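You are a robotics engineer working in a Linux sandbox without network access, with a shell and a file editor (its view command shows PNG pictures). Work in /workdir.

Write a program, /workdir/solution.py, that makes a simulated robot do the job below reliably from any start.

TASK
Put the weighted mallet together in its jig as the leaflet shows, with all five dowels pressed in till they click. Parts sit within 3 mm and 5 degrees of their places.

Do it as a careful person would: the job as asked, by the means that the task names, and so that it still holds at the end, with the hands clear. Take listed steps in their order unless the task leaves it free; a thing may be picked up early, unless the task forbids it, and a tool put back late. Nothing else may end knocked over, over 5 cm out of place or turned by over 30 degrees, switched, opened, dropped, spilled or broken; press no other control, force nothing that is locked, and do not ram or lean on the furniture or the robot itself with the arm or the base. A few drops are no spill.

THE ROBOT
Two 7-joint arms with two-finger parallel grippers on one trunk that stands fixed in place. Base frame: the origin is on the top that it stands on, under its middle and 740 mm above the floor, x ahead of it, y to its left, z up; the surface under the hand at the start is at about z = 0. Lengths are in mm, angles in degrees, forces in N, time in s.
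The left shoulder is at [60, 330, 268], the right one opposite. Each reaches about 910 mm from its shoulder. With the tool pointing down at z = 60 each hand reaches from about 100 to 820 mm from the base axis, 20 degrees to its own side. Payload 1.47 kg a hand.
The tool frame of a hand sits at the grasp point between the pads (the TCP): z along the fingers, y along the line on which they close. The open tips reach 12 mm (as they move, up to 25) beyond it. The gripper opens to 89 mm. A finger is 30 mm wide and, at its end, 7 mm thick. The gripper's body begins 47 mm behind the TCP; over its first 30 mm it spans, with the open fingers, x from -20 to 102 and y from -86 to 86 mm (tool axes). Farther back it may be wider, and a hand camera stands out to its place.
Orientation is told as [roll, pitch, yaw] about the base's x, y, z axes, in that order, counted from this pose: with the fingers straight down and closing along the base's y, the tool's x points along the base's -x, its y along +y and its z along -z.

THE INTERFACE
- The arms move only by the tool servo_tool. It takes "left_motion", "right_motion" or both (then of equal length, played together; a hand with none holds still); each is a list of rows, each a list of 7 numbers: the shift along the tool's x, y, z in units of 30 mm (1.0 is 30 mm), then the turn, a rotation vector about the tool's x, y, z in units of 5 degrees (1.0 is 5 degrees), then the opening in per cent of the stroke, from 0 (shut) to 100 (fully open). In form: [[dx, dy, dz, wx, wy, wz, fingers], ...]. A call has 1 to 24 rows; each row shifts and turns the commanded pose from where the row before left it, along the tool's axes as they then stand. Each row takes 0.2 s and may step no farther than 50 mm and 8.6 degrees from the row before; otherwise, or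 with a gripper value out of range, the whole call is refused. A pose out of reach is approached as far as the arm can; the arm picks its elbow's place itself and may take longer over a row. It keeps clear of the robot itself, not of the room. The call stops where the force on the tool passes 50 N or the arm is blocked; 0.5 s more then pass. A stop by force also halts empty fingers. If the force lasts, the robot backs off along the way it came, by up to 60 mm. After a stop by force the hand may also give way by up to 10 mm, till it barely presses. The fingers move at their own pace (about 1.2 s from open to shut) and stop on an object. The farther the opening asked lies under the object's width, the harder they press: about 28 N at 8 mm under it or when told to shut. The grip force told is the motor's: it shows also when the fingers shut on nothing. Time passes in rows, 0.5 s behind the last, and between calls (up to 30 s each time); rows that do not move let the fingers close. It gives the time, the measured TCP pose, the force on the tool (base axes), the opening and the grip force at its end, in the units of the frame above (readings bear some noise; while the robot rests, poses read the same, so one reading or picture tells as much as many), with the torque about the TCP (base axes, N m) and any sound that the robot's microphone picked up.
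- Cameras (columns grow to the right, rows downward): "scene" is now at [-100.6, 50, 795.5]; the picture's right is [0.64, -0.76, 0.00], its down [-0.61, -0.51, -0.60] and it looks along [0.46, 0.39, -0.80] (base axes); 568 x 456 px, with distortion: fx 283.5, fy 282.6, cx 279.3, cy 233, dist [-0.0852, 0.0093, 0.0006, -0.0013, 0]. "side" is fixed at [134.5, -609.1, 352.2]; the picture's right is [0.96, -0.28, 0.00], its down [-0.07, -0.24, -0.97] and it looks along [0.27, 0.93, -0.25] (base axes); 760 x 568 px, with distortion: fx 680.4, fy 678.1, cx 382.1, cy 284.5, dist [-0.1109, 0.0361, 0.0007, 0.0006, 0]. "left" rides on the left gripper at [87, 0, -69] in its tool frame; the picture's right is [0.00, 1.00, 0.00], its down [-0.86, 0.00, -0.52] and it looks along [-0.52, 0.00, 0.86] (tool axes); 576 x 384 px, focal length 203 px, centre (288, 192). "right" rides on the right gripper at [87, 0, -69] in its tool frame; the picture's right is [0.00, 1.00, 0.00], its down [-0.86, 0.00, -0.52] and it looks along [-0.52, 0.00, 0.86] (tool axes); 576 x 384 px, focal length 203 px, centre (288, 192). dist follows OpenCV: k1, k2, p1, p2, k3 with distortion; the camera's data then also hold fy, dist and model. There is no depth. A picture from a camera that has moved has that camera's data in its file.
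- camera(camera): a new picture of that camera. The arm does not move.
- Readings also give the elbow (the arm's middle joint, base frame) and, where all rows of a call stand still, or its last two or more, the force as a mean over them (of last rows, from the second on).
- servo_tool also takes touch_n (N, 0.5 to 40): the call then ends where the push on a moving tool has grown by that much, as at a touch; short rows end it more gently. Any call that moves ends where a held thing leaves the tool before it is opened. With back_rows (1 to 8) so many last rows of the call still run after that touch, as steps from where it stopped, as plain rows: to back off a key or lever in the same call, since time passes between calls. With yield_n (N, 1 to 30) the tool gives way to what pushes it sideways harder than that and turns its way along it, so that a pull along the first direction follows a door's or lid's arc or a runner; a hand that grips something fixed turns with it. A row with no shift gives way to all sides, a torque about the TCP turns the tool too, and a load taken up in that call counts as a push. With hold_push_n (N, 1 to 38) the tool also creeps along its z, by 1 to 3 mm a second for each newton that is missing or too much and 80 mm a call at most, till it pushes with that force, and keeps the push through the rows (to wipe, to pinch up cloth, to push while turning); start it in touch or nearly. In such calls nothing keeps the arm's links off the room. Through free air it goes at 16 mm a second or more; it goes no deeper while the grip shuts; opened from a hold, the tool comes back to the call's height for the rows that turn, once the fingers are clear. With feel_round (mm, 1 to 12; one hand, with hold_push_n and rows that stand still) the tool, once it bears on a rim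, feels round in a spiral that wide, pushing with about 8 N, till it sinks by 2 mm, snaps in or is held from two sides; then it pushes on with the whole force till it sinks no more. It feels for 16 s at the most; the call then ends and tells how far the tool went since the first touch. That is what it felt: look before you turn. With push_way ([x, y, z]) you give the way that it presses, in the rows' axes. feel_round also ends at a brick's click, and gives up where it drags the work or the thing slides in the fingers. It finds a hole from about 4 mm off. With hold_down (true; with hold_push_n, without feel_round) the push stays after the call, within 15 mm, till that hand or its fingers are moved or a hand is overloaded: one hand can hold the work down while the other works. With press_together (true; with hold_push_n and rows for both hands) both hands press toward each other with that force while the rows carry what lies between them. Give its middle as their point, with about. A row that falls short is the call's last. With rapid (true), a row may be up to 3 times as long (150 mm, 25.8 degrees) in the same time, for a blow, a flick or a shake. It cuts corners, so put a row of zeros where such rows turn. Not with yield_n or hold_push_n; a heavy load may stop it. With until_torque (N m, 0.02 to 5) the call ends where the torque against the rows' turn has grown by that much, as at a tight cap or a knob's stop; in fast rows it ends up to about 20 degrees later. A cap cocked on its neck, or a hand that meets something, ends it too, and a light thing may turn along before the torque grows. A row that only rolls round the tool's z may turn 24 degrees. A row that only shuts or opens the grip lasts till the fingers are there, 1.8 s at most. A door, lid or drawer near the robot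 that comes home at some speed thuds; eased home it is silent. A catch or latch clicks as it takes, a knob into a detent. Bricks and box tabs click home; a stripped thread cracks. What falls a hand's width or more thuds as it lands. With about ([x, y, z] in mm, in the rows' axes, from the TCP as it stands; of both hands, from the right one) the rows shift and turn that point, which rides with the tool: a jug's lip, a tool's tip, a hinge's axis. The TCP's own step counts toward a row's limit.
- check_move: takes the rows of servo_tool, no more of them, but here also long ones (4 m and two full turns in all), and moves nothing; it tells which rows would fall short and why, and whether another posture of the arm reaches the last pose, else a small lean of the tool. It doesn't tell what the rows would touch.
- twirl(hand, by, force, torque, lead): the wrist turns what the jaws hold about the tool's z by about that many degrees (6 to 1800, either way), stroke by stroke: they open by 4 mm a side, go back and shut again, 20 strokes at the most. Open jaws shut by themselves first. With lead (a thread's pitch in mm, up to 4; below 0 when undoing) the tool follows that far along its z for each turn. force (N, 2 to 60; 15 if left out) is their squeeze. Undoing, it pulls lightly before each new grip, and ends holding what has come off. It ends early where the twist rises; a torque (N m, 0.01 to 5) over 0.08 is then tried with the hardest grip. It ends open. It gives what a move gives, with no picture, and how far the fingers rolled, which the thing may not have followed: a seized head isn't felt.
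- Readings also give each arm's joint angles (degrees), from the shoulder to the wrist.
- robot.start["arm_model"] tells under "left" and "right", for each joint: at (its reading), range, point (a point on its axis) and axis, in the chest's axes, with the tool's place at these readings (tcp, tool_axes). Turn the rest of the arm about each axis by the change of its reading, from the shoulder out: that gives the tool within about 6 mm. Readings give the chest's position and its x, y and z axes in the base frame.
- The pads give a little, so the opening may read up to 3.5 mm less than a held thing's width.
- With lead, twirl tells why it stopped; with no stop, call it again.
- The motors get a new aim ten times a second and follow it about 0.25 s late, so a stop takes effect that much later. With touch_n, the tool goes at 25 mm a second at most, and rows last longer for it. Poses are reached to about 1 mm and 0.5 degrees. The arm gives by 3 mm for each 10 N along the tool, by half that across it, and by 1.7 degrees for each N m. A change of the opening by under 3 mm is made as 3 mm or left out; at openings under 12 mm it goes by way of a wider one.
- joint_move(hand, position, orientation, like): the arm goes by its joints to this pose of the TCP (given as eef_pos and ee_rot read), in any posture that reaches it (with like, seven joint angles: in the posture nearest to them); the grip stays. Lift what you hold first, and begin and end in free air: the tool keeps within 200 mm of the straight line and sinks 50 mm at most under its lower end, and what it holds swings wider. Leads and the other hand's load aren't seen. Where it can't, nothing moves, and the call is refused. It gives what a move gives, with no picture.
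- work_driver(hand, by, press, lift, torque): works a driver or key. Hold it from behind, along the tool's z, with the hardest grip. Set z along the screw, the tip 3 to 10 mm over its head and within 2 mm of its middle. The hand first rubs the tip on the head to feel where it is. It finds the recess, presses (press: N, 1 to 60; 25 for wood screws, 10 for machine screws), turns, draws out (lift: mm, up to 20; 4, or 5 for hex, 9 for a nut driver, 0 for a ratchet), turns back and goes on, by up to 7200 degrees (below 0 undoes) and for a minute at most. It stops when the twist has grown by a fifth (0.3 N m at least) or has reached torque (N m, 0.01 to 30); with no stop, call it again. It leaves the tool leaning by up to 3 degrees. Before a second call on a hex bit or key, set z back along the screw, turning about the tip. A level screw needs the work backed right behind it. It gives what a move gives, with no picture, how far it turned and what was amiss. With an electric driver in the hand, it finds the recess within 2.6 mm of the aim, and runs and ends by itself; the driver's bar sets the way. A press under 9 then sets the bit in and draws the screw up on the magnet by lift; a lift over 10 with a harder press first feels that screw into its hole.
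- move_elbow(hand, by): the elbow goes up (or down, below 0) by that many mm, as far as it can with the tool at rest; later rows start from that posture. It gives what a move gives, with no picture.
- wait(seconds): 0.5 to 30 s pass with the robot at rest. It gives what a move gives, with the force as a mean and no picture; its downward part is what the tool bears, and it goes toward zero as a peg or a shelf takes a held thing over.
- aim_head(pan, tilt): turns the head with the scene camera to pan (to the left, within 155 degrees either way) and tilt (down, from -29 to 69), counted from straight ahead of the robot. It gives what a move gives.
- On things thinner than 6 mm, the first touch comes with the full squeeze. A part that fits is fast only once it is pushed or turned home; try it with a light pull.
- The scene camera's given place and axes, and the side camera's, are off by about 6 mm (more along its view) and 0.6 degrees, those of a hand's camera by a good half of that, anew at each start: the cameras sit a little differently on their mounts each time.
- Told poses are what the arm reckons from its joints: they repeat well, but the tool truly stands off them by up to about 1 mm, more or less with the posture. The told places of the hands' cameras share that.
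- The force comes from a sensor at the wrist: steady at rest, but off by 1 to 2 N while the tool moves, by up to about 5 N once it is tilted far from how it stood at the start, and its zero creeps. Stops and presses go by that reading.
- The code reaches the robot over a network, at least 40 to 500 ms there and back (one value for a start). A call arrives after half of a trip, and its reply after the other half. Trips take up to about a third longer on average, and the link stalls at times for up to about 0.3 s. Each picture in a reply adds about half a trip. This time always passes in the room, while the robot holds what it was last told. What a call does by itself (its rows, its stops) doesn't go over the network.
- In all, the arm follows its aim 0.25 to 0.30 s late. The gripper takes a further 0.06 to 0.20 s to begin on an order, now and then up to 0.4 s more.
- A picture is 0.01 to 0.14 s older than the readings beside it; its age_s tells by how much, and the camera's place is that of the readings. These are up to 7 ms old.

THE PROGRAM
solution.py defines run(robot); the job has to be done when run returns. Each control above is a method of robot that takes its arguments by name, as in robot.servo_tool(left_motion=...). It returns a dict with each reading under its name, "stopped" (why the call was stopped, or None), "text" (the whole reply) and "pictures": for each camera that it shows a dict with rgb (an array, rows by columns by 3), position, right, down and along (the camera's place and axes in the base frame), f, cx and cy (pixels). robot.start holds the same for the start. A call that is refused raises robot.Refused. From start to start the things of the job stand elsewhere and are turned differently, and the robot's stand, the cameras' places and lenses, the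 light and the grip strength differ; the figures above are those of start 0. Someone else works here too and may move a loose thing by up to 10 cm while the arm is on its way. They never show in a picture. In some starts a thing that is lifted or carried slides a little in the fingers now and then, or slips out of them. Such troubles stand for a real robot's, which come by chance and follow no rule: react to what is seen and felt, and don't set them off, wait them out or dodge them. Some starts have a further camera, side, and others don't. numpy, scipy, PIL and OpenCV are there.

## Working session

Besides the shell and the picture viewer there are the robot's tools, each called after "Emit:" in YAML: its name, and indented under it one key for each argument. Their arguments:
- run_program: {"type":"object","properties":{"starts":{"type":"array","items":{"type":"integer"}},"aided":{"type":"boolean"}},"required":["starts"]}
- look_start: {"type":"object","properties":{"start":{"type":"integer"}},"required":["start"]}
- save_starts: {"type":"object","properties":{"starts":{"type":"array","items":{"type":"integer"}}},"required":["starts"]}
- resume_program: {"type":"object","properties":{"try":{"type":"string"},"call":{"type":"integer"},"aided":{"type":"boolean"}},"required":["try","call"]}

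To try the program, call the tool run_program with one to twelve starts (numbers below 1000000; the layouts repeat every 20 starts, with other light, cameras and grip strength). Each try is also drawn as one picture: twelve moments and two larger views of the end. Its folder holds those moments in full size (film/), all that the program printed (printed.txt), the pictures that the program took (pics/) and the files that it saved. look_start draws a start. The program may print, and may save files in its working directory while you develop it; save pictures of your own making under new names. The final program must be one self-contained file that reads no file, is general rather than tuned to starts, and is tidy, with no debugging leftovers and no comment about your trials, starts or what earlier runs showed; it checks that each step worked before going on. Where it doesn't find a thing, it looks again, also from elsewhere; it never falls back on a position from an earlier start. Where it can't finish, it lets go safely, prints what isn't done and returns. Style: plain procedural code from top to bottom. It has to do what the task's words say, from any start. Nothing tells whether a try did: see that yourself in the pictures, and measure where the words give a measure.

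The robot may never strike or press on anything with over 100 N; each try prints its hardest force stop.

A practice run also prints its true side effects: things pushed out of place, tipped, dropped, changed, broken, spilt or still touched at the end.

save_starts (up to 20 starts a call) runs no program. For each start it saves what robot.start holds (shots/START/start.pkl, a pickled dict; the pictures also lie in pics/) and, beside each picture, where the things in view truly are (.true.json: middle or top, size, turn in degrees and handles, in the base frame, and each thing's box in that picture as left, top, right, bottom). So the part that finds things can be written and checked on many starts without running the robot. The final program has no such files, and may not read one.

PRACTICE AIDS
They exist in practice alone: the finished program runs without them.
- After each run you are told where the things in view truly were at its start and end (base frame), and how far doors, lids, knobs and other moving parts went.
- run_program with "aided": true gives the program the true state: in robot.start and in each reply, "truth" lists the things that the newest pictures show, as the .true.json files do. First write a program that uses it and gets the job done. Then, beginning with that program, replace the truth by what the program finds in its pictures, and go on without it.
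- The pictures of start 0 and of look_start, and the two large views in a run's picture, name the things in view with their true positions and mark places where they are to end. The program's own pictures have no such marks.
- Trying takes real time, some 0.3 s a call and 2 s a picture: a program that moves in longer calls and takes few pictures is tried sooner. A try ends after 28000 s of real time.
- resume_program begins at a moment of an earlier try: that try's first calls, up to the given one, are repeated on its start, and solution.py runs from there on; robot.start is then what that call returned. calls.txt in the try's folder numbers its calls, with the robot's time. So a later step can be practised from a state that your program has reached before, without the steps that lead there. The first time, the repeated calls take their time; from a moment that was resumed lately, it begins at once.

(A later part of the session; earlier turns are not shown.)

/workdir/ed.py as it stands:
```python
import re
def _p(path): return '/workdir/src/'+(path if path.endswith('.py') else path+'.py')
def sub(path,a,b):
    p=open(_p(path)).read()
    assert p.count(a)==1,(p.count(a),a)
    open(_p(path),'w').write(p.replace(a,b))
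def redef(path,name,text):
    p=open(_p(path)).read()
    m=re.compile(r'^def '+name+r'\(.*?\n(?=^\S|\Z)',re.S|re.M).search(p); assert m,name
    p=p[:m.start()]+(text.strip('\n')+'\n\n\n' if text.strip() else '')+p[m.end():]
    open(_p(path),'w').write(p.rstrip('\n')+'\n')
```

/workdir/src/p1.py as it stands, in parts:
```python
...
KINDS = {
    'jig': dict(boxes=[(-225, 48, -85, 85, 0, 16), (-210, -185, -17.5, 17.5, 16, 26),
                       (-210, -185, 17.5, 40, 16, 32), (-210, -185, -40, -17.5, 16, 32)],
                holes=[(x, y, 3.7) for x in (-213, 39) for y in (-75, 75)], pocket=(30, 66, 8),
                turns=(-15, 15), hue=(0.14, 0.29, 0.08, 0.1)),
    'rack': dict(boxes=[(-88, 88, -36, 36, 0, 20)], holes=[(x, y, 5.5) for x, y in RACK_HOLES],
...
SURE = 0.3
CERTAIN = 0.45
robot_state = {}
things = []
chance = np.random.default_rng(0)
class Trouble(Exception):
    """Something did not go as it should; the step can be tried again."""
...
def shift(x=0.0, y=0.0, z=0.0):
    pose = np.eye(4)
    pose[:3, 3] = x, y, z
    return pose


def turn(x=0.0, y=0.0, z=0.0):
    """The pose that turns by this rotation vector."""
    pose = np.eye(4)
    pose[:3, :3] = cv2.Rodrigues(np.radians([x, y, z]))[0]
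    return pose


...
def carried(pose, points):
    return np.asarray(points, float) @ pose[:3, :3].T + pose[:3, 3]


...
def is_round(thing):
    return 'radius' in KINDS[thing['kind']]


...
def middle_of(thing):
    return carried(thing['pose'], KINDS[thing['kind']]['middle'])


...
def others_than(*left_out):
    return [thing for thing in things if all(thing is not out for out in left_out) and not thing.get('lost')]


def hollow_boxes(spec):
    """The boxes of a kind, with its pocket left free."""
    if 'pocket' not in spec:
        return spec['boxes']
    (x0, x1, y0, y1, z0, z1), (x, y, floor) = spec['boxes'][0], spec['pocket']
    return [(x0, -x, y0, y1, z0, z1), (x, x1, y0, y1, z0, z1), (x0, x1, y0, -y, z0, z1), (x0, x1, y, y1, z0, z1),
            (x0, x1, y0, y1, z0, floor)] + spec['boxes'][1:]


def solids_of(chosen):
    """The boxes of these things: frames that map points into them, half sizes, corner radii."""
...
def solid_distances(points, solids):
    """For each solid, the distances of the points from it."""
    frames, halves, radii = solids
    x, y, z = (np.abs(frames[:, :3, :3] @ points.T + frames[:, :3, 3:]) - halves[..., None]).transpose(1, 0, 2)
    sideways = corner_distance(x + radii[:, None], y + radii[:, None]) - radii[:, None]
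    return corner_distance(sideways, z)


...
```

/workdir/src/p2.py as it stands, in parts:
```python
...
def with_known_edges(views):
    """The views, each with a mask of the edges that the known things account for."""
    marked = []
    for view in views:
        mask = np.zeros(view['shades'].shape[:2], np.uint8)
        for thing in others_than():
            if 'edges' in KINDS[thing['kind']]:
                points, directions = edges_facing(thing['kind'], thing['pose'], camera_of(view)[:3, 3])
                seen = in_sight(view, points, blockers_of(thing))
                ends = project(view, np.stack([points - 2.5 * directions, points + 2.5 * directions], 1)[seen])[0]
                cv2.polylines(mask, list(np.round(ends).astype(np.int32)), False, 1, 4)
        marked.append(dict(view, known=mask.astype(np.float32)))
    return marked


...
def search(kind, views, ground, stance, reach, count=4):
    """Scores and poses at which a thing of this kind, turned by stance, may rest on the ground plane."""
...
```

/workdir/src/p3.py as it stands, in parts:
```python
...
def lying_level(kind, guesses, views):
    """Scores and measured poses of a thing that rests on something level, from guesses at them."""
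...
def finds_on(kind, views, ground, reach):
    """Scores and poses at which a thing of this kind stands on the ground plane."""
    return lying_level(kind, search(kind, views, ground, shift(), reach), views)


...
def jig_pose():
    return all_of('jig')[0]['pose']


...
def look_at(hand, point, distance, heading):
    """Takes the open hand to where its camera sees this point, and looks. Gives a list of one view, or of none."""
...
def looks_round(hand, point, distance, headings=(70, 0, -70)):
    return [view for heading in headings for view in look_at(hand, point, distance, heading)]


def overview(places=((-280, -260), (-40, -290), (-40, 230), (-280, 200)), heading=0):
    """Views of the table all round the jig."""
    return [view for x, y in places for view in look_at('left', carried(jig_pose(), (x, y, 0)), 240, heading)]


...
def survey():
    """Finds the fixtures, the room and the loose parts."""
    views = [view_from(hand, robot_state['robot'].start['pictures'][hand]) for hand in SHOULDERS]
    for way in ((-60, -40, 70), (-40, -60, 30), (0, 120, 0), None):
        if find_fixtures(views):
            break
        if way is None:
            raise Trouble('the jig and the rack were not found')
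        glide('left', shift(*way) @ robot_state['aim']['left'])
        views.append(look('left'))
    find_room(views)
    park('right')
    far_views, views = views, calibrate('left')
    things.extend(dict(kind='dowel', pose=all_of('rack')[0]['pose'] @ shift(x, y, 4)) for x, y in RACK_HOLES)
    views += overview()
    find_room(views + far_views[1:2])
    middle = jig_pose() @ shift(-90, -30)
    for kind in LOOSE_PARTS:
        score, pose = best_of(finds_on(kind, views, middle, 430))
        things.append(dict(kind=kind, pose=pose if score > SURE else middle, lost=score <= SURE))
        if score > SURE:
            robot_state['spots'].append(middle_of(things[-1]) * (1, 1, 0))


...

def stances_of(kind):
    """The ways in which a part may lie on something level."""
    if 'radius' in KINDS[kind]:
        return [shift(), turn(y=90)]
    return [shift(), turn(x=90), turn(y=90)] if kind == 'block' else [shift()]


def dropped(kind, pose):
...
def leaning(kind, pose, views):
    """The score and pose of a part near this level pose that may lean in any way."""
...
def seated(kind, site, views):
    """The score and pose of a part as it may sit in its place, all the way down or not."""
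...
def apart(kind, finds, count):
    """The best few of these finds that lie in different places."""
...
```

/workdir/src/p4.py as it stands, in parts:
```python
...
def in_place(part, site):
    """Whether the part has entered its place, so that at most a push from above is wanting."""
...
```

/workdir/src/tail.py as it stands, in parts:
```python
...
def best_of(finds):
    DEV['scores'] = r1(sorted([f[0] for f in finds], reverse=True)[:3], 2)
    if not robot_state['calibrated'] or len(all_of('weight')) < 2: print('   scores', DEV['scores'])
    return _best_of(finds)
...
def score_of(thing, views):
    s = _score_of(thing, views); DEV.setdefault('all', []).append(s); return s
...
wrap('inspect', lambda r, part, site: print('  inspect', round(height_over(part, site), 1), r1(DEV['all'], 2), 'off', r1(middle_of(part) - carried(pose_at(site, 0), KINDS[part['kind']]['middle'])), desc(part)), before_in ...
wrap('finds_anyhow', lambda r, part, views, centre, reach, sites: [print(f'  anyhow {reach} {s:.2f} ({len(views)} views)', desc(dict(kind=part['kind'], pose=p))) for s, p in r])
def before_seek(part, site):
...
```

View /workdir/v/a.png

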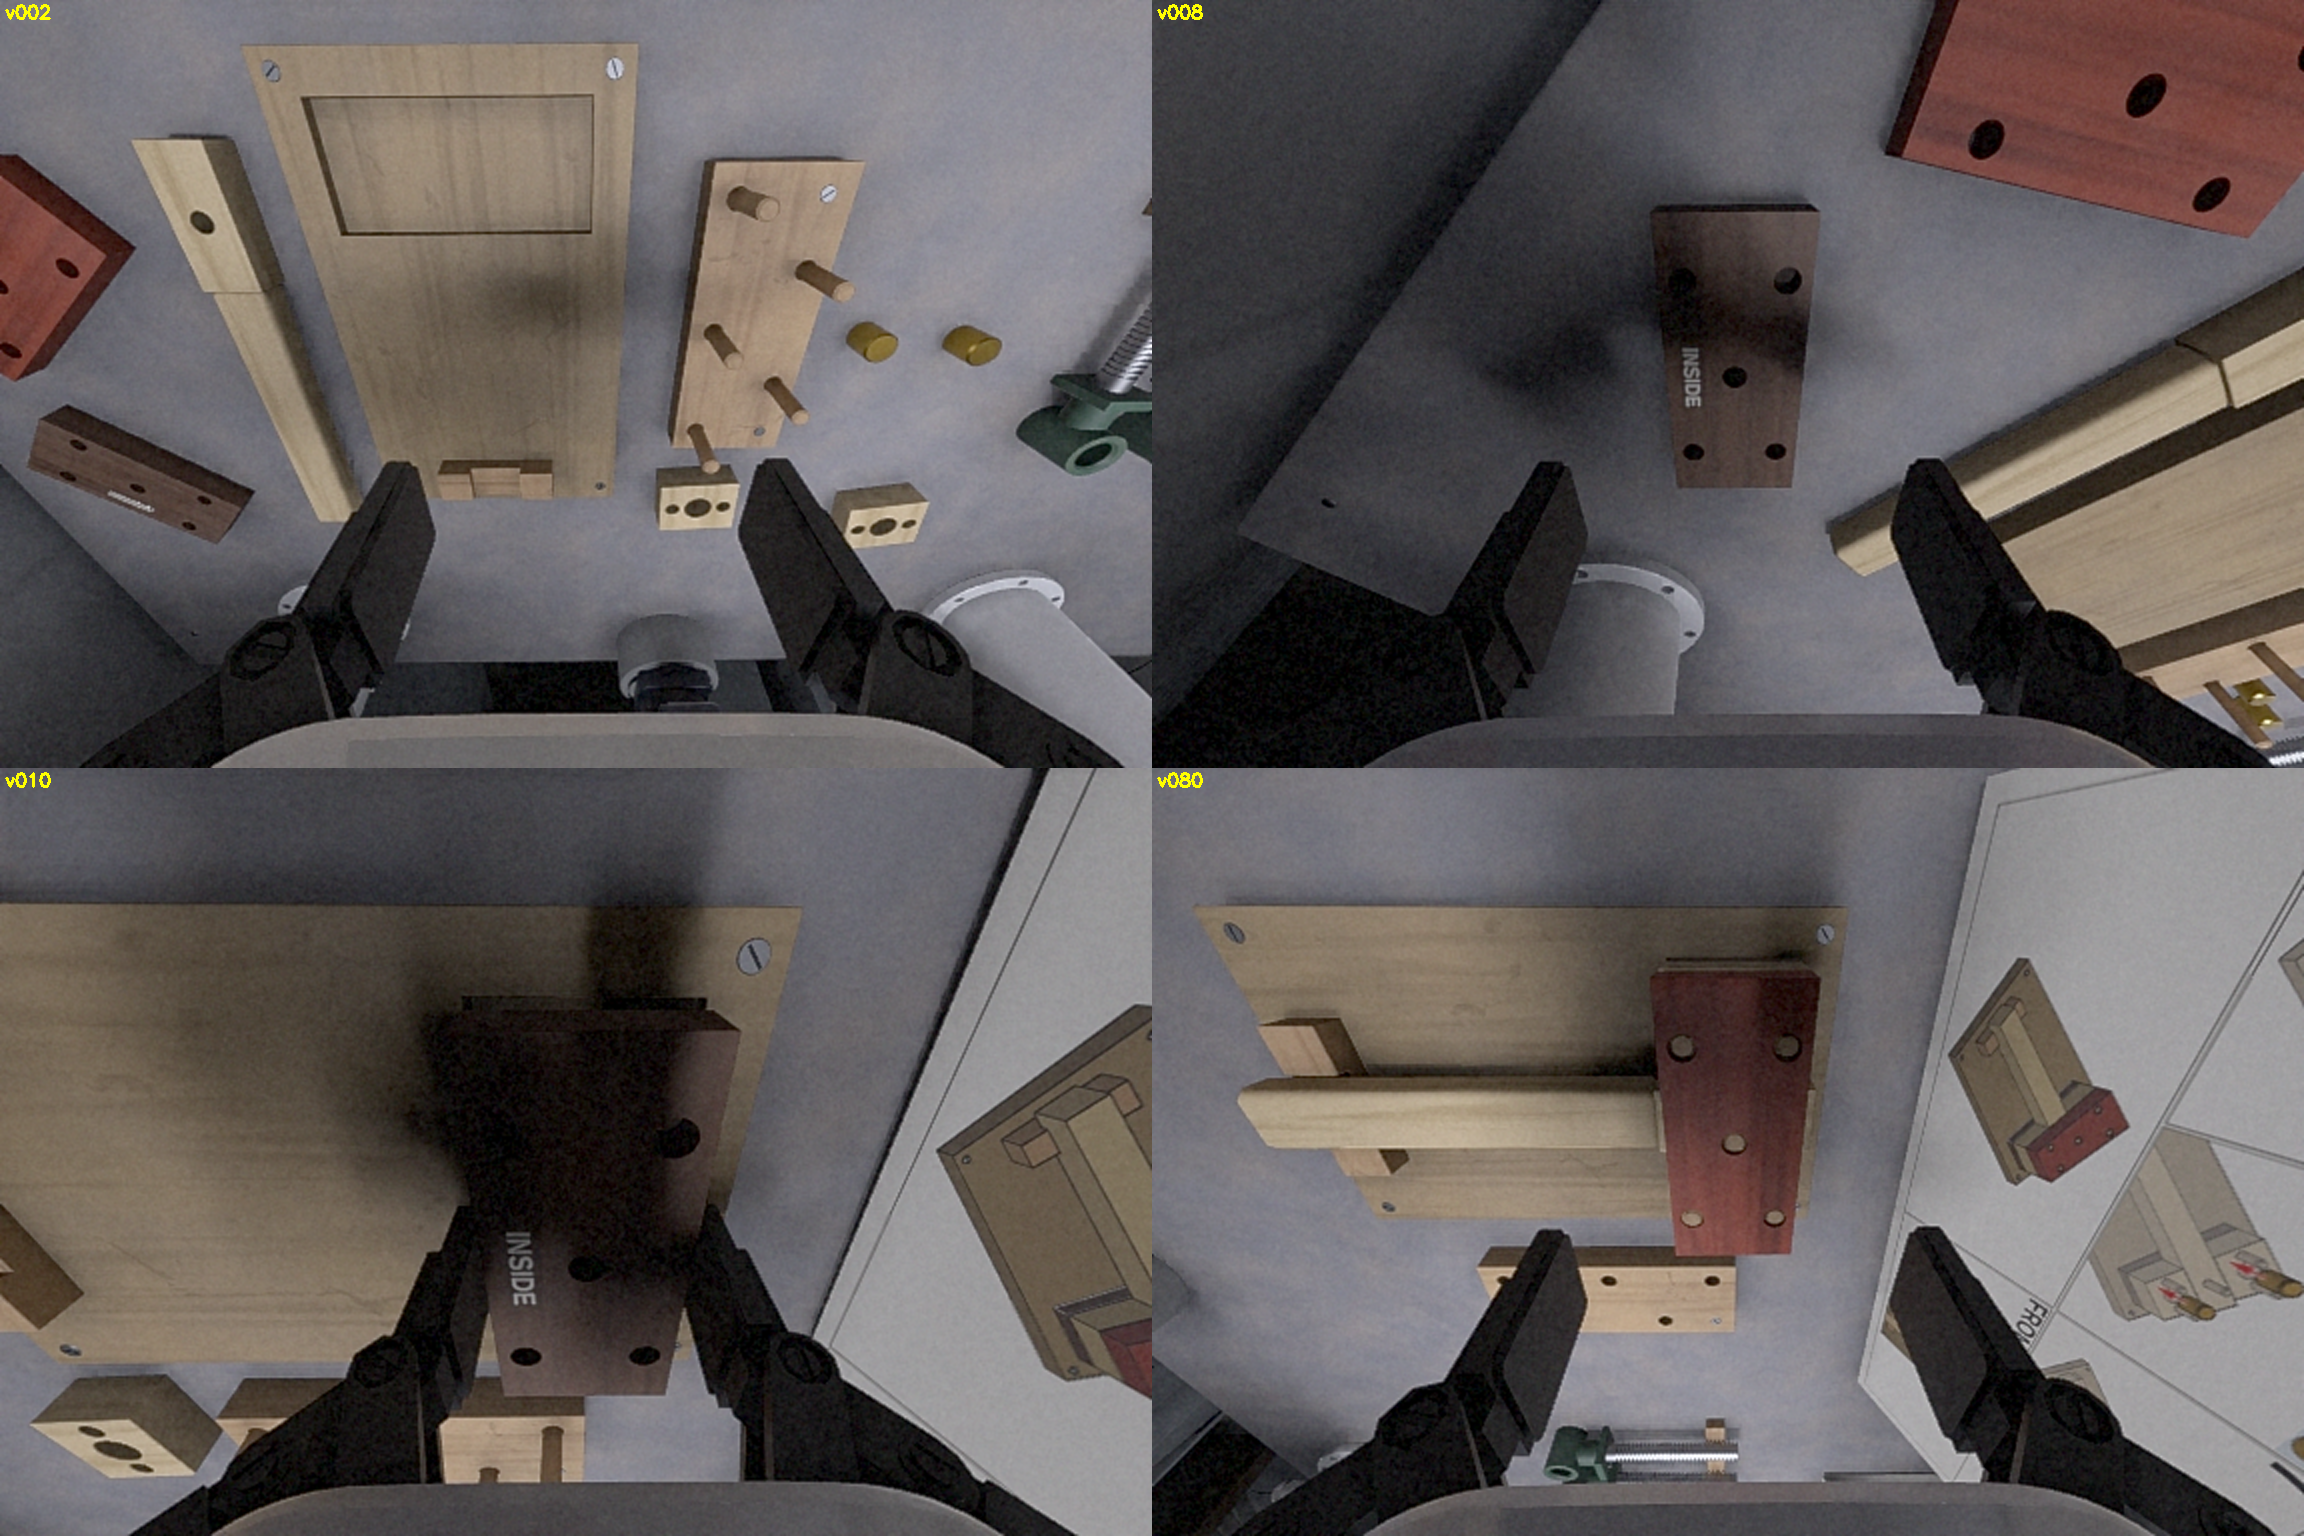

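```bash
cd /workdir; cat > e1.py <<'EOF'
from ed import *
sub('p1',"(x0, x1, y0, y1, z0, floor)] + spec","(x0, x1, y0, y1, -20, floor)] + spec")
redef('p3','overview','''
def overview(twist=0.0, more=()):
    """Views of the table all round the jig."""
    places = [(-260, -240, 70), (-90, -260, 90), (70, -250, 100), (0, 230, 0), (-250, 200, 0), *more]
    return [view for x, y, heading in places
            for view in look_at('left', carried(jig_pose(), (x, y, 0)), 230, heading + twist)]
''')
sub('p3','''        score, pose = best_of(finds_on(kind, views, middle, 430))
        things.append(dict(kind=kind, pose=pose if score > SURE else middle, lost=score <= SURE))
        if score > SURE:
            robot_state['spots'].append(middle_of(things[-1]) * (1, 1, 0))
''','''        score, pose = best_of(finds_on(kind, with_known_edges(views), middle, 430))
        things.append(dict(kind=kind, pose=pose if score > SURE else middle, lost=score <= SURE))
        if score > SURE:
            robot_state['spots'].append(middle_of(things[-1]) * (1, 1, 0))
    for thing in others_than():
        thing['first views'] = with_known_edges(views) if thing is things[0] else things[0]['first views']
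''')
sub('p3','''    for thing in others_than():
        thing['first views'] = with_known_edges(views) if thing is things[0] else things[0]['first views']
''','''    robot_state['first views'] = with_known_edges(views)
''')
sub('p3',"things.append(dict(kind=kind, pose=pose if score > SURE else middle, lost=score <= SURE))","things.append(dict(kind=kind, pose=pose if score > SURE else middle, lost=score <= SURE, unseen=score <= SURE))")
redef('p3','stances_of','''
def stances_of(kind):
    """The ways in which a part may lie on something level."""
    if 'radius' in KINDS[kind]:
        return [shift(), turn(y=90)]
    return [shift()] + {'block': [turn(x=90), turn(y=90)], 'handle': [turn(x=90)]}.get(kind, [turn(y=90)])
''')
redef('p3','finds_anyhow','''
def credit(part, score, pose):
    """What is left of a find's score if it looks like what was there all along, or has failed before."""
    found = dict(kind=part['kind'], pose=pose)
    if not part.get('unseen') and not any(in_place(found, site) for site in part['sites']):
        score -= max(0.0, score_of(found, robot_state['first views']) - 0.08)
    return score * 0.6 ** sum(np.linalg.norm(middle_of(found) - place) < 15 for place in part['doubted'])


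def finds_anyhow(part, views, centre, reach):
    """The likeliest scores and poses of a part within reach of the centre: in a site, level on something, or leaning."""
    kind, marked, tops = part['kind'], with_known_edges(views), {0}
    for thing in others_than():
        if 'hue' in KINDS[thing['kind']] and solid_distances(np.array([centre]), solids_of([thing])).min() < reach + 70:
            tops.add(round(carried(thing['pose'], (0, 0, KINDS[thing['kind']]['boxes'][0][5]))[2] / 2) * 2)
    finds = [seated(kind, site, views if is_round(part) else marked) for site in part['sites']
             if np.linalg.norm(site['frame'][:2, 3] - centre[:2]) < reach + 20]
    for stance in stances_of(kind):
        guesses = [guess for top in tops for guess in search(kind, marked, shift(*centre[:2], top), stance, reach, 6)]
        finds += lying_level(kind, guesses, marked) + [leaning(kind, pose, marked) for _, pose in apart(kind, guesses, 2)]
    return apart(kind, [(credit(part, score, pose), pose) for score, pose in apart(kind, finds, 8)], 2)
''')
redef('p3','seek','''
def seek(part):
    """Finds a part that is not where it was thought to be, however it has come to lie."""
    centre, finds = middle_of(part) * (1, 1, 0), []
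    views = looks_round('left', centre, 150)
    for reach in (150, 430, 430):
        if reach > 150:
            centre = carried(jig_pose(), (-90, -30, 0))
            views += overview(chance.uniform(-70, 20), [(-40, 0, 0), (-280, -30, 0)])
        for score, pose in finds_anyhow(part, views, centre, reach):
            if score > SURE / 2 and best_of(finds)[0] < CERTAIN:
                middle = carried(pose, KINDS[part['kind']]['middle'])
                close = looks_round('left', middle, 115)
                views += close
                finds += finds_anyhow(part, close or views, middle, 24)
        score, pose = best_of(finds)
        if score > (CERTAIN if reach == 150 else SURE):
            part.update(pose=pose, lost=False, unseen=False)
            return
    raise Trouble(f"the {part['kind']} was not found")
''')
EOF
python e1.py; grep -n "anyhow\|seek\|FAILED\|DROP" runs/011_start*/printed.txt | grep -i "dowel\|DROP\|FAILED" | cut -c6-170 | head -150
```

```text
011_start1/printed.txt:35:  DROP share 0.71 at [-39.0, 95.0, 120.0] in jig
011_start1/printed.txt:86:  DROP share 0.00 at [-158.0, -139.0, 109.0] in jig
011_start1/printed.txt:88:  seek dowel [306.7, 11.9, 109.5] yaw 0.2 tilt 0.2 | err [-1.3, -0.1, 78.5] ttilt 0 [203s]
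011_start1/printed.txt:92:  anyhow 150 0.54 (3 views) dowel [308.2, 12.4, 30.8] yaw 0.3 tilt 0.1 | err [0.2, -0.6, -0.2] ttilt 0
011_start1/printed.txt:93:  anyhow 150 0.22 (3 views) dowel [435.9, -20.8, 25.0] yaw -1.1 tilt 90.0 | err [19.9, 11.2, -6.0] ttilt 0
011_start1/printed.txt:98:  anyhow 24 0.55 (3 views) dowel [308.0, 12.4, 30.2] yaw 0.3 tilt 0.1 | err [-0.0, -0.6, -0.8] ttilt 0
011_start1/printed.txt:99:  anyhow 24 0.13 (3 views) dowel [313.7, -6.9, 27.7] yaw 64.2 tilt 79.3 | err [5.7, -19.9, -3.3] ttilt 0
011_start1/printed.txt:100:  seek found dowel [308.0, 12.4, 30.2] yaw 0.3 tilt 0.1 | err [-0.0, -0.6, -0.8] ttilt 0
011_start1/printed.txt:128:  DROP share 0.14 at [-103.0, -166.0, 109.0] in jig
011_start1/printed.txt:130:  seek dowel [361.2, -14.9, 109.0] yaw 0.2 tilt 0.2 | err [17.2, 17.1, 78.0] ttilt 0 [312s]
011_start1/printed.txt:137:  anyhow 150 0.68 (3 views) dowel [362.2, -15.1, 47.0] yaw 0.0 tilt 0.0 | err [0.2, -0.1, 0.0] ttilt 0
011_start1/printed.txt:138:  anyhow 150 0.20 (3 views) dowel [453.4, 2.6, 49.0] yaw 0.0 tilt 0.0 | err [1.4, -9.4, 18.0] ttilt 0
011_start1/printed.txt:145:  anyhow 24 0.67 (3 views) dowel [362.4, -14.9, 47.0] yaw 0.0 tilt 0.0 | err [0.4, 0.1, 0.0] ttilt 0
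011_start1/printed.txt:146:  anyhow 24 0.39 (3 views) dowel [340.1, -17.0, 25.0] yaw 6.7 tilt 90.0 | err [-21.9, -2.0, -22.0] ttilt 0
011_start1/printed.txt:147:  seek found dowel [362.4, -14.9, 47.0] yaw 0.0 tilt 0.0 | err [0.4, 0.1, 0.0] ttilt 0
011_start1/printed.txt:169:  DROP share 0.69 at [-21.0, -47.0, 110.0] in jig
011_start1/printed.txt:171:  seek dowel [444.5, 105.0, 108.8] yaw 0.3 tilt 0.1 | err [-1.5, -4.0, 70.8] ttilt 1 [426s]
011_start1/printed.txt:175:  anyhow 150 0.51 (3 views) dowel [408.5, 125.7, 21.0] yaw 76.4 tilt 90.0 | err [0.5, -0.3, 0.0] ttilt 90
011_start1/printed.txt:176:  anyhow 150 0.22 (3 views) dowel [442.9, 20.7, 63.0] yaw 0.2 tilt 90.0 | err [-9.1, 8.7, 32.0] ttilt 0
011_start1/printed.txt:180:  anyhow 24 0.51 (3 views) dowel [408.3, 125.6, 21.0] yaw 75.8 tilt 90.0 | err [0.3, -0.4, 0.0] ttilt 90
011_start1/printed.txt:181:  seek found dowel [408.3, 125.6, 21.0] yaw 75.8 tilt 90.0 | err [0.3, -0.4, 0.0] ttilt 90
011_start1/printed.txt:199:  seek dowel [344.3, -32.2, 31.0] yaw 90.3 tilt 0.0 | err [1.3, -26.2, 6.0] ttilt 90 [523s]
011_start1/printed.txt:203:  anyhow 150 0.49 (3 views) dowel [342.7, -6.0, 25.0] yaw 90.0 tilt 90.0 | err [-0.3, -0.0, 0.0] ttilt 90
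011_start1/printed.txt:204:  anyhow 150 0.22 (3 views) dowel [443.9, 109.8, 88.8] yaw 0.1 tilt 2.3 | err [-2.1, 0.8, 50.8] ttilt 1
011_start1/printed.txt:208:  anyhow 24 0.46 (3 views) dowel [343.2, -5.6, 27.0] yaw 91.1 tilt 90.0 | err [0.2, 0.4, 2.0] ttilt 90
011_start1/printed.txt:209:  anyhow 24 0.12 (3 views) dowel [379.9, 11.9, 31.6] yaw 0.3 tilt 0.0 | err [36.9, 17.9, 6.6] ttilt 90
011_start1/printed.txt:210:  seek found dowel [343.2, -5.6, 27.0] yaw 91.1 tilt 90.0 | err [0.2, 0.4, 2.0] ttilt 90
011_start1/printed.txt:243:  DROP share 0.03 at [-45.0, -176.0, 109.0] in jig
011_start1/printed.txt:245:  seek dowel [420.1, -25.2, 109.5] yaw 0.2 tilt 0.4 | err [4.1, 6.8, 78.5] ttilt 0 [702s]
011_start1/printed.txt:249:  anyhow 150 0.63 (3 views) dowel [419.2, -25.1, 47.0] yaw 0.0 tilt 0.0 | err [0.2, -0.1, 0.0] ttilt 0
011_start1/printed.txt:250:  anyhow 150 0.18 (3 views) dowel [556.7, 138.7, 62.8] yaw -93.2 tilt 90.5 | err [91.7, -10.3, 24.8] ttilt 1
011_start1/printed.txt:254:  anyhow 24 0.61 (3 views) dowel [419.3, -25.2, 47.0] yaw 0.0 tilt 0.0 | err [0.3, -0.2, 0.0] ttilt 0
011_start1/printed.txt:255:  anyhow 24 0.13 (3 views) dowel [425.9, -3.5, 43.1] yaw 0.9 tilt 45.0 | err [6.9, 21.5, -3.9] ttilt 0
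011_start1/printed.txt:256:  seek found dowel [419.3, -25.2, 47.0] yaw 0.0 tilt 0.0 | err [0.3, -0.2, 0.0] ttilt 0
011_start1/printed.txt:279:  DROP share 0.00 at [-13.0, -140.0, 110.0] in jig
011_start1/printed.txt:281:  seek dowel [451.6, 10.8, 109.6] yaw 0.4 tilt 0.1 | err [-0.4, -1.2, 78.6] ttilt 0 [811s]
011_start1/printed.txt:285:  anyhow 150 0.65 (3 views) dowel [452.3, 12.7, 30.3] yaw 0.3 tilt 0.1 | err [0.3, -0.3, -0.7] ttilt 0
011_start1/printed.txt:286:  anyhow 150 0.32 (3 views) dowel [578.6, 187.1, 31.0] yaw 80.9 tilt 90.0 | err [93.6, -2.9, -9.0] ttilt 1
011_start1/printed.txt:290:  anyhow 24 0.61 (3 views) dowel [452.2, 12.3, 30.7] yaw 0.3 tilt 0.0 | err [0.2, -0.7, -0.3] ttilt 0
011_start1/printed.txt:291:  anyhow 24 0.19 (3 views) dowel [464.9, -12.3, 47.6] yaw 2.1 tilt 36.9 | err [12.9, -25.3, 16.6] ttilt 0
011_start1/printed.txt:292:  seek found dowel [452.2, 12.3, 30.7] yaw 0.3 tilt 0.0 | err [0.2, -0.7, -0.3] ttilt 0
011_start1/printed.txt:314:  DROP share 0.49 at [-99.0, 69.0, 95.0] in jig
011_start1/printed.txt:607:FAILED STEP ('handle', 0, 0) dev cap [([360.0, 257.0, 11.0], 0)]
011_start1/printed.txt:612:  DROP share 0.75 at [-25.0, -59.0, 94.0] in jig
011_start1/printed.txt:657:  DROP share 0.00 at [-231.0, -151.0, 93.0] in jig
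011_start1/printed.txt:687:  DROP share 0.82 at [6.0, -18.0, 96.0] in jig
011_start1/printed.txt:722:  DROP share 0.65 at [-20.0, -113.0, 94.0] in jig
011_start1/printed.txt:755:  DROP share 0.74 at [5.0, 76.0, 94.0] in jig
011_start12/printed.txt:35:  DROP share 0.10 at [-193.0, 285.0, 95.0] in jig
011_start12/printed.txt:63:  DROP share 0.24 at [-115.0, -106.0, 112.0] in jig
011_start12/printed.txt:65:  seek dowel [350.3, 143.7, 111.5] yaw -0.2 tilt 0.1 | err [-29.7, 31.7, 80.5] ttilt 0 [152s]
011_start12/printed.txt:69:  anyhow 150 0.69 (3 views) dowel [349.7, 143.8, 27.0] yaw 0.0 tilt 0.0 | err [-0.3, -0.2, 0.0] ttilt 0
011_start12/printed.txt:70:  anyhow 150 0.19 (3 views) dowel [356.0, 123.8, 49.0] yaw 0.0 tilt 0.0 | err [6.0, -20.2, 22.0] ttilt 0
011_start12/printed.txt:74:  anyhow 24 0.69 (3 views) dowel [349.6, 143.6, 27.0] yaw 0.0 tilt 0.0 | err [-0.4, -0.4, 0.0] ttilt 0
011_start12/printed.txt:75:  anyhow 24 0.17 (3 views) dowel [355.5, 124.1, 47.0] yaw 0.0 tilt 0.0 | err [5.5, -19.9, 20.0] ttilt 0
011_start12/printed.txt:76:  seek found dowel [349.6, 143.6, 27.0] yaw 0.0 tilt 0.0 | err [-0.4, -0.4, 0.0] ttilt 0
011_start12/printed.txt:100:  DROP share 0.33 at [-82.0, -141.0, 110.0] in jig
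011_start12/printed.txt:102:  seek dowel [383.5, 108.3, 110.0] yaw 0.2 tilt 0.1 | err [3.5, -3.7, 79.0] ttilt 0 [257s]
011_start12/printed.txt:106:  anyhow 150 0.60 (3 views) dowel [389.2, 143.0, 5.0] yaw 5.0 tilt 90.0 | err [0.2, -0.0, 0.0] ttilt 90
011_start12/printed.txt:107:  anyhow 150 0.18 (3 views) dowel [302.2, 233.2, 43.0] yaw 0.0 tilt 0.0 | err [-86.8, 90.2, 38.0] ttilt 90
011_start12/printed.txt:111:  anyhow 24 0.69 (3 views) dowel [389.1, 142.4, 5.0] yaw 5.4 tilt 90.0 | err [0.1, -0.6, 0.0] ttilt 90
011_start12/printed.txt:112:  anyhow 24 0.10 (3 views) dowel [412.5, 166.2, 44.8] yaw 0.2 tilt 19.4 | err [23.5, 23.2, 39.8] ttilt 90
011_start12/printed.txt:113:  seek found dowel [389.1, 142.4, 5.0] yaw 5.4 tilt 90.0 | err [0.1, -0.6, 0.0] ttilt 90
011_start12/printed.txt:115:  seek dowel [389.1, 142.4, 5.0] yaw 5.4 tilt 90.0 | err [0.1, -0.6, 0.0] ttilt 90 [298s]
011_start12/printed.txt:119:  anyhow 150 0.38 (3 views) dowel [389.0, 142.6, 5.0] yaw 5.4 tilt 90.0 | err [0.0, -0.4, 0.0] ttilt 90
011_start12/printed.txt:120:  anyhow 150 0.23 (3 views) dowel [462.1, 98.3, 25.0] yaw 87.1 tilt 90.0 | err [10.1, -13.7, -6.0] ttilt 0
011_start12/printed.txt:125:  anyhow 24 0.40 (3 views) dowel [389.2, 142.6, 5.0] yaw 5.3 tilt 90.0 | err [0.2, -0.4, 0.0] ttilt 90
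011_start12/printed.txt:126:  anyhow 24 0.16 (3 views) dowel [414.7, 123.1, 47.9] yaw -0.4 tilt 11.8 | err [34.7, 11.1, 16.9] ttilt 0
011_start12/printed.txt:131:  anyhow 24 0.24 (3 views) dowel [465.7, 99.1, 44.2] yaw 0.3 tilt 16.7 | err [13.7, -12.9, 13.2] ttilt 0
011_start12/printed.txt:132:  anyhow 24 0.16 (3 views) dowel [436.6, 102.9, 47.0] yaw 0.0 tilt 0.0 | err [-15.4, -9.1, 16.0] ttilt 0
011_start12/printed.txt:139:  anyhow 430 0.39 (15 views) dowel [389.2, 142.7, 5.0] yaw 5.2 tilt 90.0 | err [0.2, -0.3, 0.0] ttilt 90
011_start12/printed.txt:140:  anyhow 430 0.35 (15 views) dowel [452.8, -189.3, 5.0] yaw 88.9 tilt 90.0 | err [36.8, -257.3, -26.0] ttilt 0
011_start12/printed.txt:144:  anyhow 24 0.41 (3 views) dowel [389.1, 142.4, 5.0] yaw 5.2 tilt 90.0 | err [0.1, -0.6, 0.0] ttilt 90
011_start12/printed.txt:145:  anyhow 24 0.16 (3 views) dowel [413.2, 122.5, 44.5] yaw 2.5 tilt 14.2 | err [33.2, 10.5, 13.5] ttilt 0
011_start12/printed.txt:149:  anyhow 24 0.34 (3 views) dowel [453.5, -189.3, 5.0] yaw 89.5 tilt 90.0 | err [37.5, -257.3, -26.0] ttilt 0
011_start12/printed.txt:150:  anyhow 24 0.19 (3 views) dowel [454.6, -213.8, 27.0] yaw 0.0 tilt 0.0 | err [38.6, -281.8, -4.0] ttilt 0
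011_start12/printed.txt:151:  seek found dowel [389.1, 142.4, 5.0] yaw 5.2 tilt 90.0 | err [0.1, -0.6, 0.0] ttilt 90
011_start12/printed.txt:153:  seek dowel [389.1, 142.4, 5.0] yaw 5.2 tilt 90.0 | err [0.1, -0.6, 0.0] ttilt 90 [443s]
011_start12/printed.txt:157:  anyhow 150 0.23 (3 views) dowel [389.2, 142.7, 5.0] yaw 5.2 tilt 90.0 | err [0.2, -0.3, 0.0] ttilt 90
011_start12/printed.txt:158:  anyhow 150 0.22 (3 views) dowel [462.2, 98.6, 27.0] yaw 86.0 tilt 90.0 | err [10.2, -13.4, -4.0] ttilt 0
011_start12/printed.txt:162:  anyhow 24 0.25 (3 views) dowel [389.3, 142.7, 5.0] yaw 5.1 tilt 90.0 | err [0.3, -0.3, 0.0] ttilt 90
011_start12/printed.txt:163:  anyhow 24 0.17 (3 views) dowel [414.7, 123.5, 48.4] yaw 1.9 tilt 11.6 | err [34.7, 11.5, 17.4] ttilt 0
011_start12/printed.txt:169:  anyhow 24 0.24 (3 views) dowel [466.0, 93.9, 46.6] yaw -0.3 tilt 8.3 | err [14.0, -18.1, 15.6] ttilt 0
011_start12/printed.txt:170:  anyhow 24 0.06 (3 views) dowel [451.9, 111.4, 39.5] yaw -0.2 tilt 0.1 | err [-0.1, -0.6, 8.5] ttilt 0
011_start12/printed.txt:177:  anyhow 430 0.37 (15 views) dowel [443.7, -133.8, 31.3] yaw 1.0 tilt 15.1 | err [27.7, -201.8, 0.3] ttilt 0
011_start12/printed.txt:178:  anyhow 430 0.26 (15 views) dowel [451.8, -212.5, 5.0] yaw 92.6 tilt 90.0 | err [35.8, -280.5, -26.0] ttilt 0
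011_start12/printed.txt:183:  anyhow 24 0.09 (3 views) dowel [457.0, -147.6, 27.0] yaw 0.0 tilt 0.0 | err [41.0, -215.6, -4.0] ttilt 0
011_start12/printed.txt:187:  anyhow 24 0.38 (3 views) dowel [453.5, -188.8, 5.0] yaw 89.7 tilt 90.0 | err [37.5, -256.8, -26.0] ttilt 0
011_start12/printed.txt:188:  anyhow 24 0.09 (3 views) dowel [460.2, -219.8, 27.0] yaw 0.0 tilt 0.0 | err [44.2, -287.8, -4.0] ttilt 0
011_start12/printed.txt:189:  seek found dowel [453.5, -188.8, 5.0] yaw 89.7 tilt 90.0 | err [37.5, -256.8, -26.0] ttilt 0
011_start12/printed.txt:213:  seek dowel [454.8, -179.3, 5.0] yaw 88.9 tilt 90.0 | err [38.8, -247.3, -26.0] ttilt 0 [661s]
011_start12/printed.txt:217:  anyhow 150 0.51 (3 views) dowel [472.1, -342.2, 5.0] yaw -0.2 tilt 90.0 | err [56.1, -410.2, -26.0] ttilt 0
011_start12/printed.txt:218:  anyhow 150 0.41 (3 views) dowel [442.9, -342.0, 5.0] yaw -0.2 tilt 90.0 | err [26.9, -410.0, -26.0] ttilt 0
011_start12/printed.txt:222:  anyhow 24 0.44 (3 views) dowel [470.1, -366.2, 5.0] yaw 89.6 tilt 90.0 | err [54.1, -434.2, -26.0] ttilt 0
011_start12/printed.txt:223:  anyhow 24 0.37 (3 views) dowel [455.1, -366.1, 5.0] yaw 90.1 tilt 90.0 | err [39.1, -434.1, -26.0] ttilt 0
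011_start12/printed.txt:227:  anyhow 24 0.29 (3 views) dowel [477.4, -366.0, 5.0] yaw 87.6 tilt 90.0 | err [61.4, -434.0, -26.0] ttilt 0
011_start12/printed.txt:228:  anyhow 24 0.25 (3 views) dowel [450.9, -364.9, 5.0] yaw 88.1 tilt 90.0 | err [34.9, -432.9, -26.0] ttilt 0
011_start12/printed.txt:236:  anyhow 430 0.25 (15 views) dowel [581.3, 171.9, 47.3] yaw 43.0 tilt 74.4 | err [129.3, 59.9, 16.3] ttilt 0
011_start12/printed.txt:237:  anyhow 430 0.22 (15 views) dowel [389.7, 143.4, 5.0] yaw 5.5 tilt 90.0 | err [0.7, 0.4, 0.0] ttilt 90
011_start12/printed.txt:244:  anyhow 24 0.25 (3 views) dowel [389.3, 142.4, 5.0] yaw 5.2 tilt 90.0 | err [0.3, -0.6, 0.0] ttilt 90
011_start12/printed.txt:245:  anyhow 24 0.15 (3 views) dowel [413.9, 140.7, 29.1] yaw 0.8 tilt 9.7 | err [24.9, -2.3, 24.1] ttilt 90
011_start12/printed.txt:246:  seek found dowel [470.1, -366.2, 5.0] yaw 89.6 tilt 90.0 | err [54.1, -434.2, -26.0] ttilt 0
011_start12/printed.txt:250:  seek dowel [470.1, -366.2, 5.0] yaw 89.6 tilt 90.0 | err [54.1, -434.2, -26.0] ttilt 0 [801s]
011_start12/printed.txt:254:  anyhow 150 0.38 (3 views) dowel [313.1, -417.7, 5.0] yaw 88.8 tilt 90.0 | err [-102.9, -485.7, -26.0] ttilt 0
011_start12/printed.txt:255:  anyhow 150 0.30 (3 views) dowel [312.4, -514.6, 5.0] yaw 89.7 tilt 90.0 | err [-103.6, -582.6, -26.0] ttilt 0
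011_start12/printed.txt:260:  anyhow 24 0.28 (3 views) dowel [349.1, -446.5, 5.0] yaw 90.2 tilt 90.0 | err [-66.9, -514.5, -26.0] ttilt 0
011_start12/printed.txt:261:  anyhow 24 0.27 (3 views) dowel [356.8, -407.9, 5.0] yaw 94.3 tilt 90.0 | err [-59.2, -475.9, -26.0] ttilt 0
011_start12/printed.txt:264:  anyhow 24 0.35 (1 views) dowel [327.6, -573.5, 5.0] yaw 1.7 tilt 90.0 | err [-88.4, -641.5, -26.0] ttilt 0
011_start12/printed.txt:265:  anyhow 24 0.34 (1 views) dowel [275.6, -488.0, 5.0] yaw 89.6 tilt 90.0 | err [-140.4, -556.0, -26.0] ttilt 0
011_start12/printed.txt:273:  anyhow 430 0.32 (13 views) dowel [457.9, -196.4, 27.9] yaw 1.0 tilt 30.3 | err [41.9, -264.4, -3.1] ttilt 0
011_start12/printed.txt:274:  anyhow 430 0.32 (13 views) dowel [463.2, 79.5, 31.0] yaw 91.8 tilt 90.0 | err [11.2, -32.5, 0.0] ttilt 0
011_start12/printed.txt:278:  anyhow 24 0.24 (3 views) dowel [453.3, -189.5, 5.0] yaw 89.8 tilt 90.0 | err [37.3, -257.5, -26.0] ttilt 0
011_start12/printed.txt:279:  anyhow 24 0.09 (3 views) dowel [460.5, -219.4, 27.0] yaw 0.0 tilt 0.0 | err [44.5, -287.4, -4.0] ttilt 0
011_start12/printed.txt:283:  anyhow 24 0.25 (3 views) dowel [466.0, 88.8, 47.2] yaw 0.5 tilt 7.9 | err [14.0, -23.2, 16.2] ttilt 0
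011_start12/printed.txt:284:  anyhow 24 0.19 (3 views) dowel [436.6, 97.8, 47.0] yaw 0.0 tilt 0.0 | err [-15.4, -14.2, 16.0] ttilt 0
011_start12/printed.txt:285:  seek found dowel [327.6, -573.5, 5.0] yaw 1.7 tilt 90.0 | err [-88.4, -641.5, -26.0] ttilt 0
011_start12/printed.txt:298:FAILED STEP ('dowel', -19.5, -41) dev cap [([445.0, 291.0, 39.0], 0), ([389.0, 143.0, 5.0], 90), ([380.0, 112.0, 31.0], 0), ([416.0, 68.0
011_start12/printed.txt:304:  DROP share 0.96 at [-2.0, -7.0, 108.0] in jig
011_start12/printed.txt:306:  seek dowel [462.7, 243.6, 109.3] yaw 0.3 tilt 0.1 | err [17.7, -47.4, 70.3] ttilt 0 [1066s]
011_start12/printed.txt:311:  anyhow 150 0.74 (3 views) dowel [388.8, 143.0, 5.0] yaw 5.1 tilt 90.0 | err [-0.2, -0.0, 0.0] ttilt 90
011_start12/printed.txt:312:  anyhow 150 0.62 (3 views) dowel [554.0, 320.2, 5.0] yaw 114.2 tilt 90.0 | err [1.0, -0.8, 0.0] ttilt 90
011_start12/printed.txt:317:  anyhow 24 0.69 (3 views) dowel [389.2, 142.6, 5.0] yaw 5.2 tilt 90.0 | err [0.2, -0.4, 0.0] ttilt 90
011_start12/printed.txt:318:  anyhow 24 0.15 (3 views) dowel [414.9, 123.4, 49.2] yaw 1.5 tilt 11.0 | err [-37.1, 11.4, 18.2] ttilt 0
011_start12/printed.txt:319:  seek found dowel [389.2, 142.6, 5.0] yaw 5.2 tilt 90.0 | err [0.2, -0.4, 0.0] ttilt 90
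011_start12/printed.txt:321:  seek dowel [389.2, 142.6, 5.0] yaw 5.2 tilt 90.0 | err [0.2, -0.4, 0.0] ttilt 90 [1106s]
011_start12/printed.txt:325:  anyhow 150 0.75 (3 views) dowel [554.7, 320.5, 5.0] yaw 114.3 tilt 90.0 | err [1.7, -0.5, 0.0] ttilt 90
011_start12/printed.txt:326:  anyhow 150 0.43 (3 views) dowel [542.2, 300.2, 23.7] yaw -73.9 tilt 101.2 | err [-10.8, -20.8, 18.7] ttilt 90
011_start12/printed.txt:330:  anyhow 24 0.69 (3 views) dowel [553.4, 320.6, 5.0] yaw 114.3 tilt 90.0 | err [0.4, -0.4, 0.0] ttilt 90
011_start12/printed.txt:331:  seek found dowel [553.4, 320.6, 5.0] yaw 114.3 tilt 90.0 | err [0.4, -0.4, 0.0] ttilt 90
011_start12/printed.txt:353:  seek dowel [343.6, 67.6, 31.0] yaw 89.8 tilt 0.0 | err [-0.4, -27.4, 6.0] ttilt 90 [1216s]
011_start12/printed.txt:357:  anyhow 150 0.57 (3 views) dowel [344.6, 94.0, 25.0] yaw 91.0 tilt 90.0 | err [0.6, -1.0, 0.0] ttilt 90
011_start12/printed.txt:358:  anyhow 150 0.39 (3 views) dowel [389.6, 142.4, 5.0] yaw 5.5 tilt 90.0 | err [0.6, -0.6, 0.0] ttilt 90
011_start12/printed.txt:362:  anyhow 24 0.54 (3 views) dowel [344.3, 94.1, 25.0] yaw 91.1 tilt 90.0 | err [0.3, -0.9, 0.0] ttilt 90
011_start12/printed.txt:363:  anyhow 24 0.39 (3 views) dowel [389.5, 142.6, 5.0] yaw 5.4 tilt 90.0 | err [0.5, -0.4, 0.0] ttilt 90
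011_start12/printed.txt:364:  seek found dowel [344.3, 94.1, 25.0] yaw 91.1 tilt 90.0 | err [0.3, -0.9, 0.0] ttilt 90
011_start12/printed.txt:402:  DROP share 1.00 at [20.0, 41.0, 109.0] in jig
011_start12/printed.txt:404:  seek dowel [485.4, 291.3, 108.8] yaw -0.0 tilt 0.0 | err [40.4, 0.3, 69.8] ttilt 0 [1370s]
011_start12/printed.txt:411:  anyhow 150 0.72 (3 views) dowel [388.6, 142.7, 5.0] yaw 5.4 tilt 90.0 | err [-0.4, -0.3, 0.0] ttilt 90
011_start12/printed.txt:412:  anyhow 150 0.30 (3 views) dowel [497.6, 357.5, 21.0] yaw 117.9 tilt 90.0 | err [0.6, 0.5, 8.0] ttilt 109
011_start12/printed.txt:416:  anyhow 24 0.70 (3 views) dowel [389.2, 142.4, 5.0] yaw 5.3 tilt 90.0 | err [0.2, -0.6, 0.0] ttilt 90
011_start12/printed.txt:417:  anyhow 24 0.15 (3 views) dowel [407.7, 121.9, 36.6] yaw 0.3 tilt 55.5 | err [18.7, -21.1, 31.6] ttilt 90
011_start12/printed.txt:418:  seek found dowel [389.2, 142.4, 5.0] yaw 5.3 tilt 90.0 | err [0.2, -0.6, 0.0] ttilt 90
011_start12/printed.txt:420:  seek dowel [389.2, 142.4, 5.0] yaw 5.3 tilt 90.0 | err [0.2, -0.6, 0.0] ttilt 90 [1409s]
011_start12/printed.txt:424:  anyhow 150 0.38 (3 views) dowel [389.1, 142.7, 5.0] yaw 5.0 tilt 90.0 | err [0.1, -0.3, 0.0] ttilt 90
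011_start12/printed.txt:425:  anyhow 150 0.23 (3 views) dowel [462.0, 98.5, 27.0] yaw 86.0 tilt 90.0 | err [10.0, -13.5, -4.0] ttilt 0
011_start12/printed.txt:429:  anyhow 24 0.41 (3 views) dowel [389.4, 142.6, 5.0] yaw 5.2 tilt 90.0 | err [0.4, -0.4, 0.0] ttilt 90
011_start12/printed.txt:430:  anyhow 24 0.16 (3 views) dowel [412.5, 123.3, 48.4] yaw 0.8 tilt 10.5 | err [-39.5, 11.3, 17.4] ttilt 0
011_start12/printed.txt:435:  anyhow 24 0.21 (3 views) dowel [465.9, 99.4, 44.4] yaw 0.6 tilt 16.6 | err [13.9, -12.6, 13.4] ttilt 0
011_start12/printed.txt:436:  anyhow 24 0.15 (3 views) dowel [432.8, 103.2, 47.0] yaw 0.0 tilt 0.0 | err [-19.2, -8.8, 16.0] ttilt 0
011_start12/printed.txt:443:  anyhow 430 0.39 (15 views) dowel [389.3, 142.7, 5.0] yaw 5.1 tilt 90.0 | err [0.3, -0.3, 0.0] ttilt 90
```

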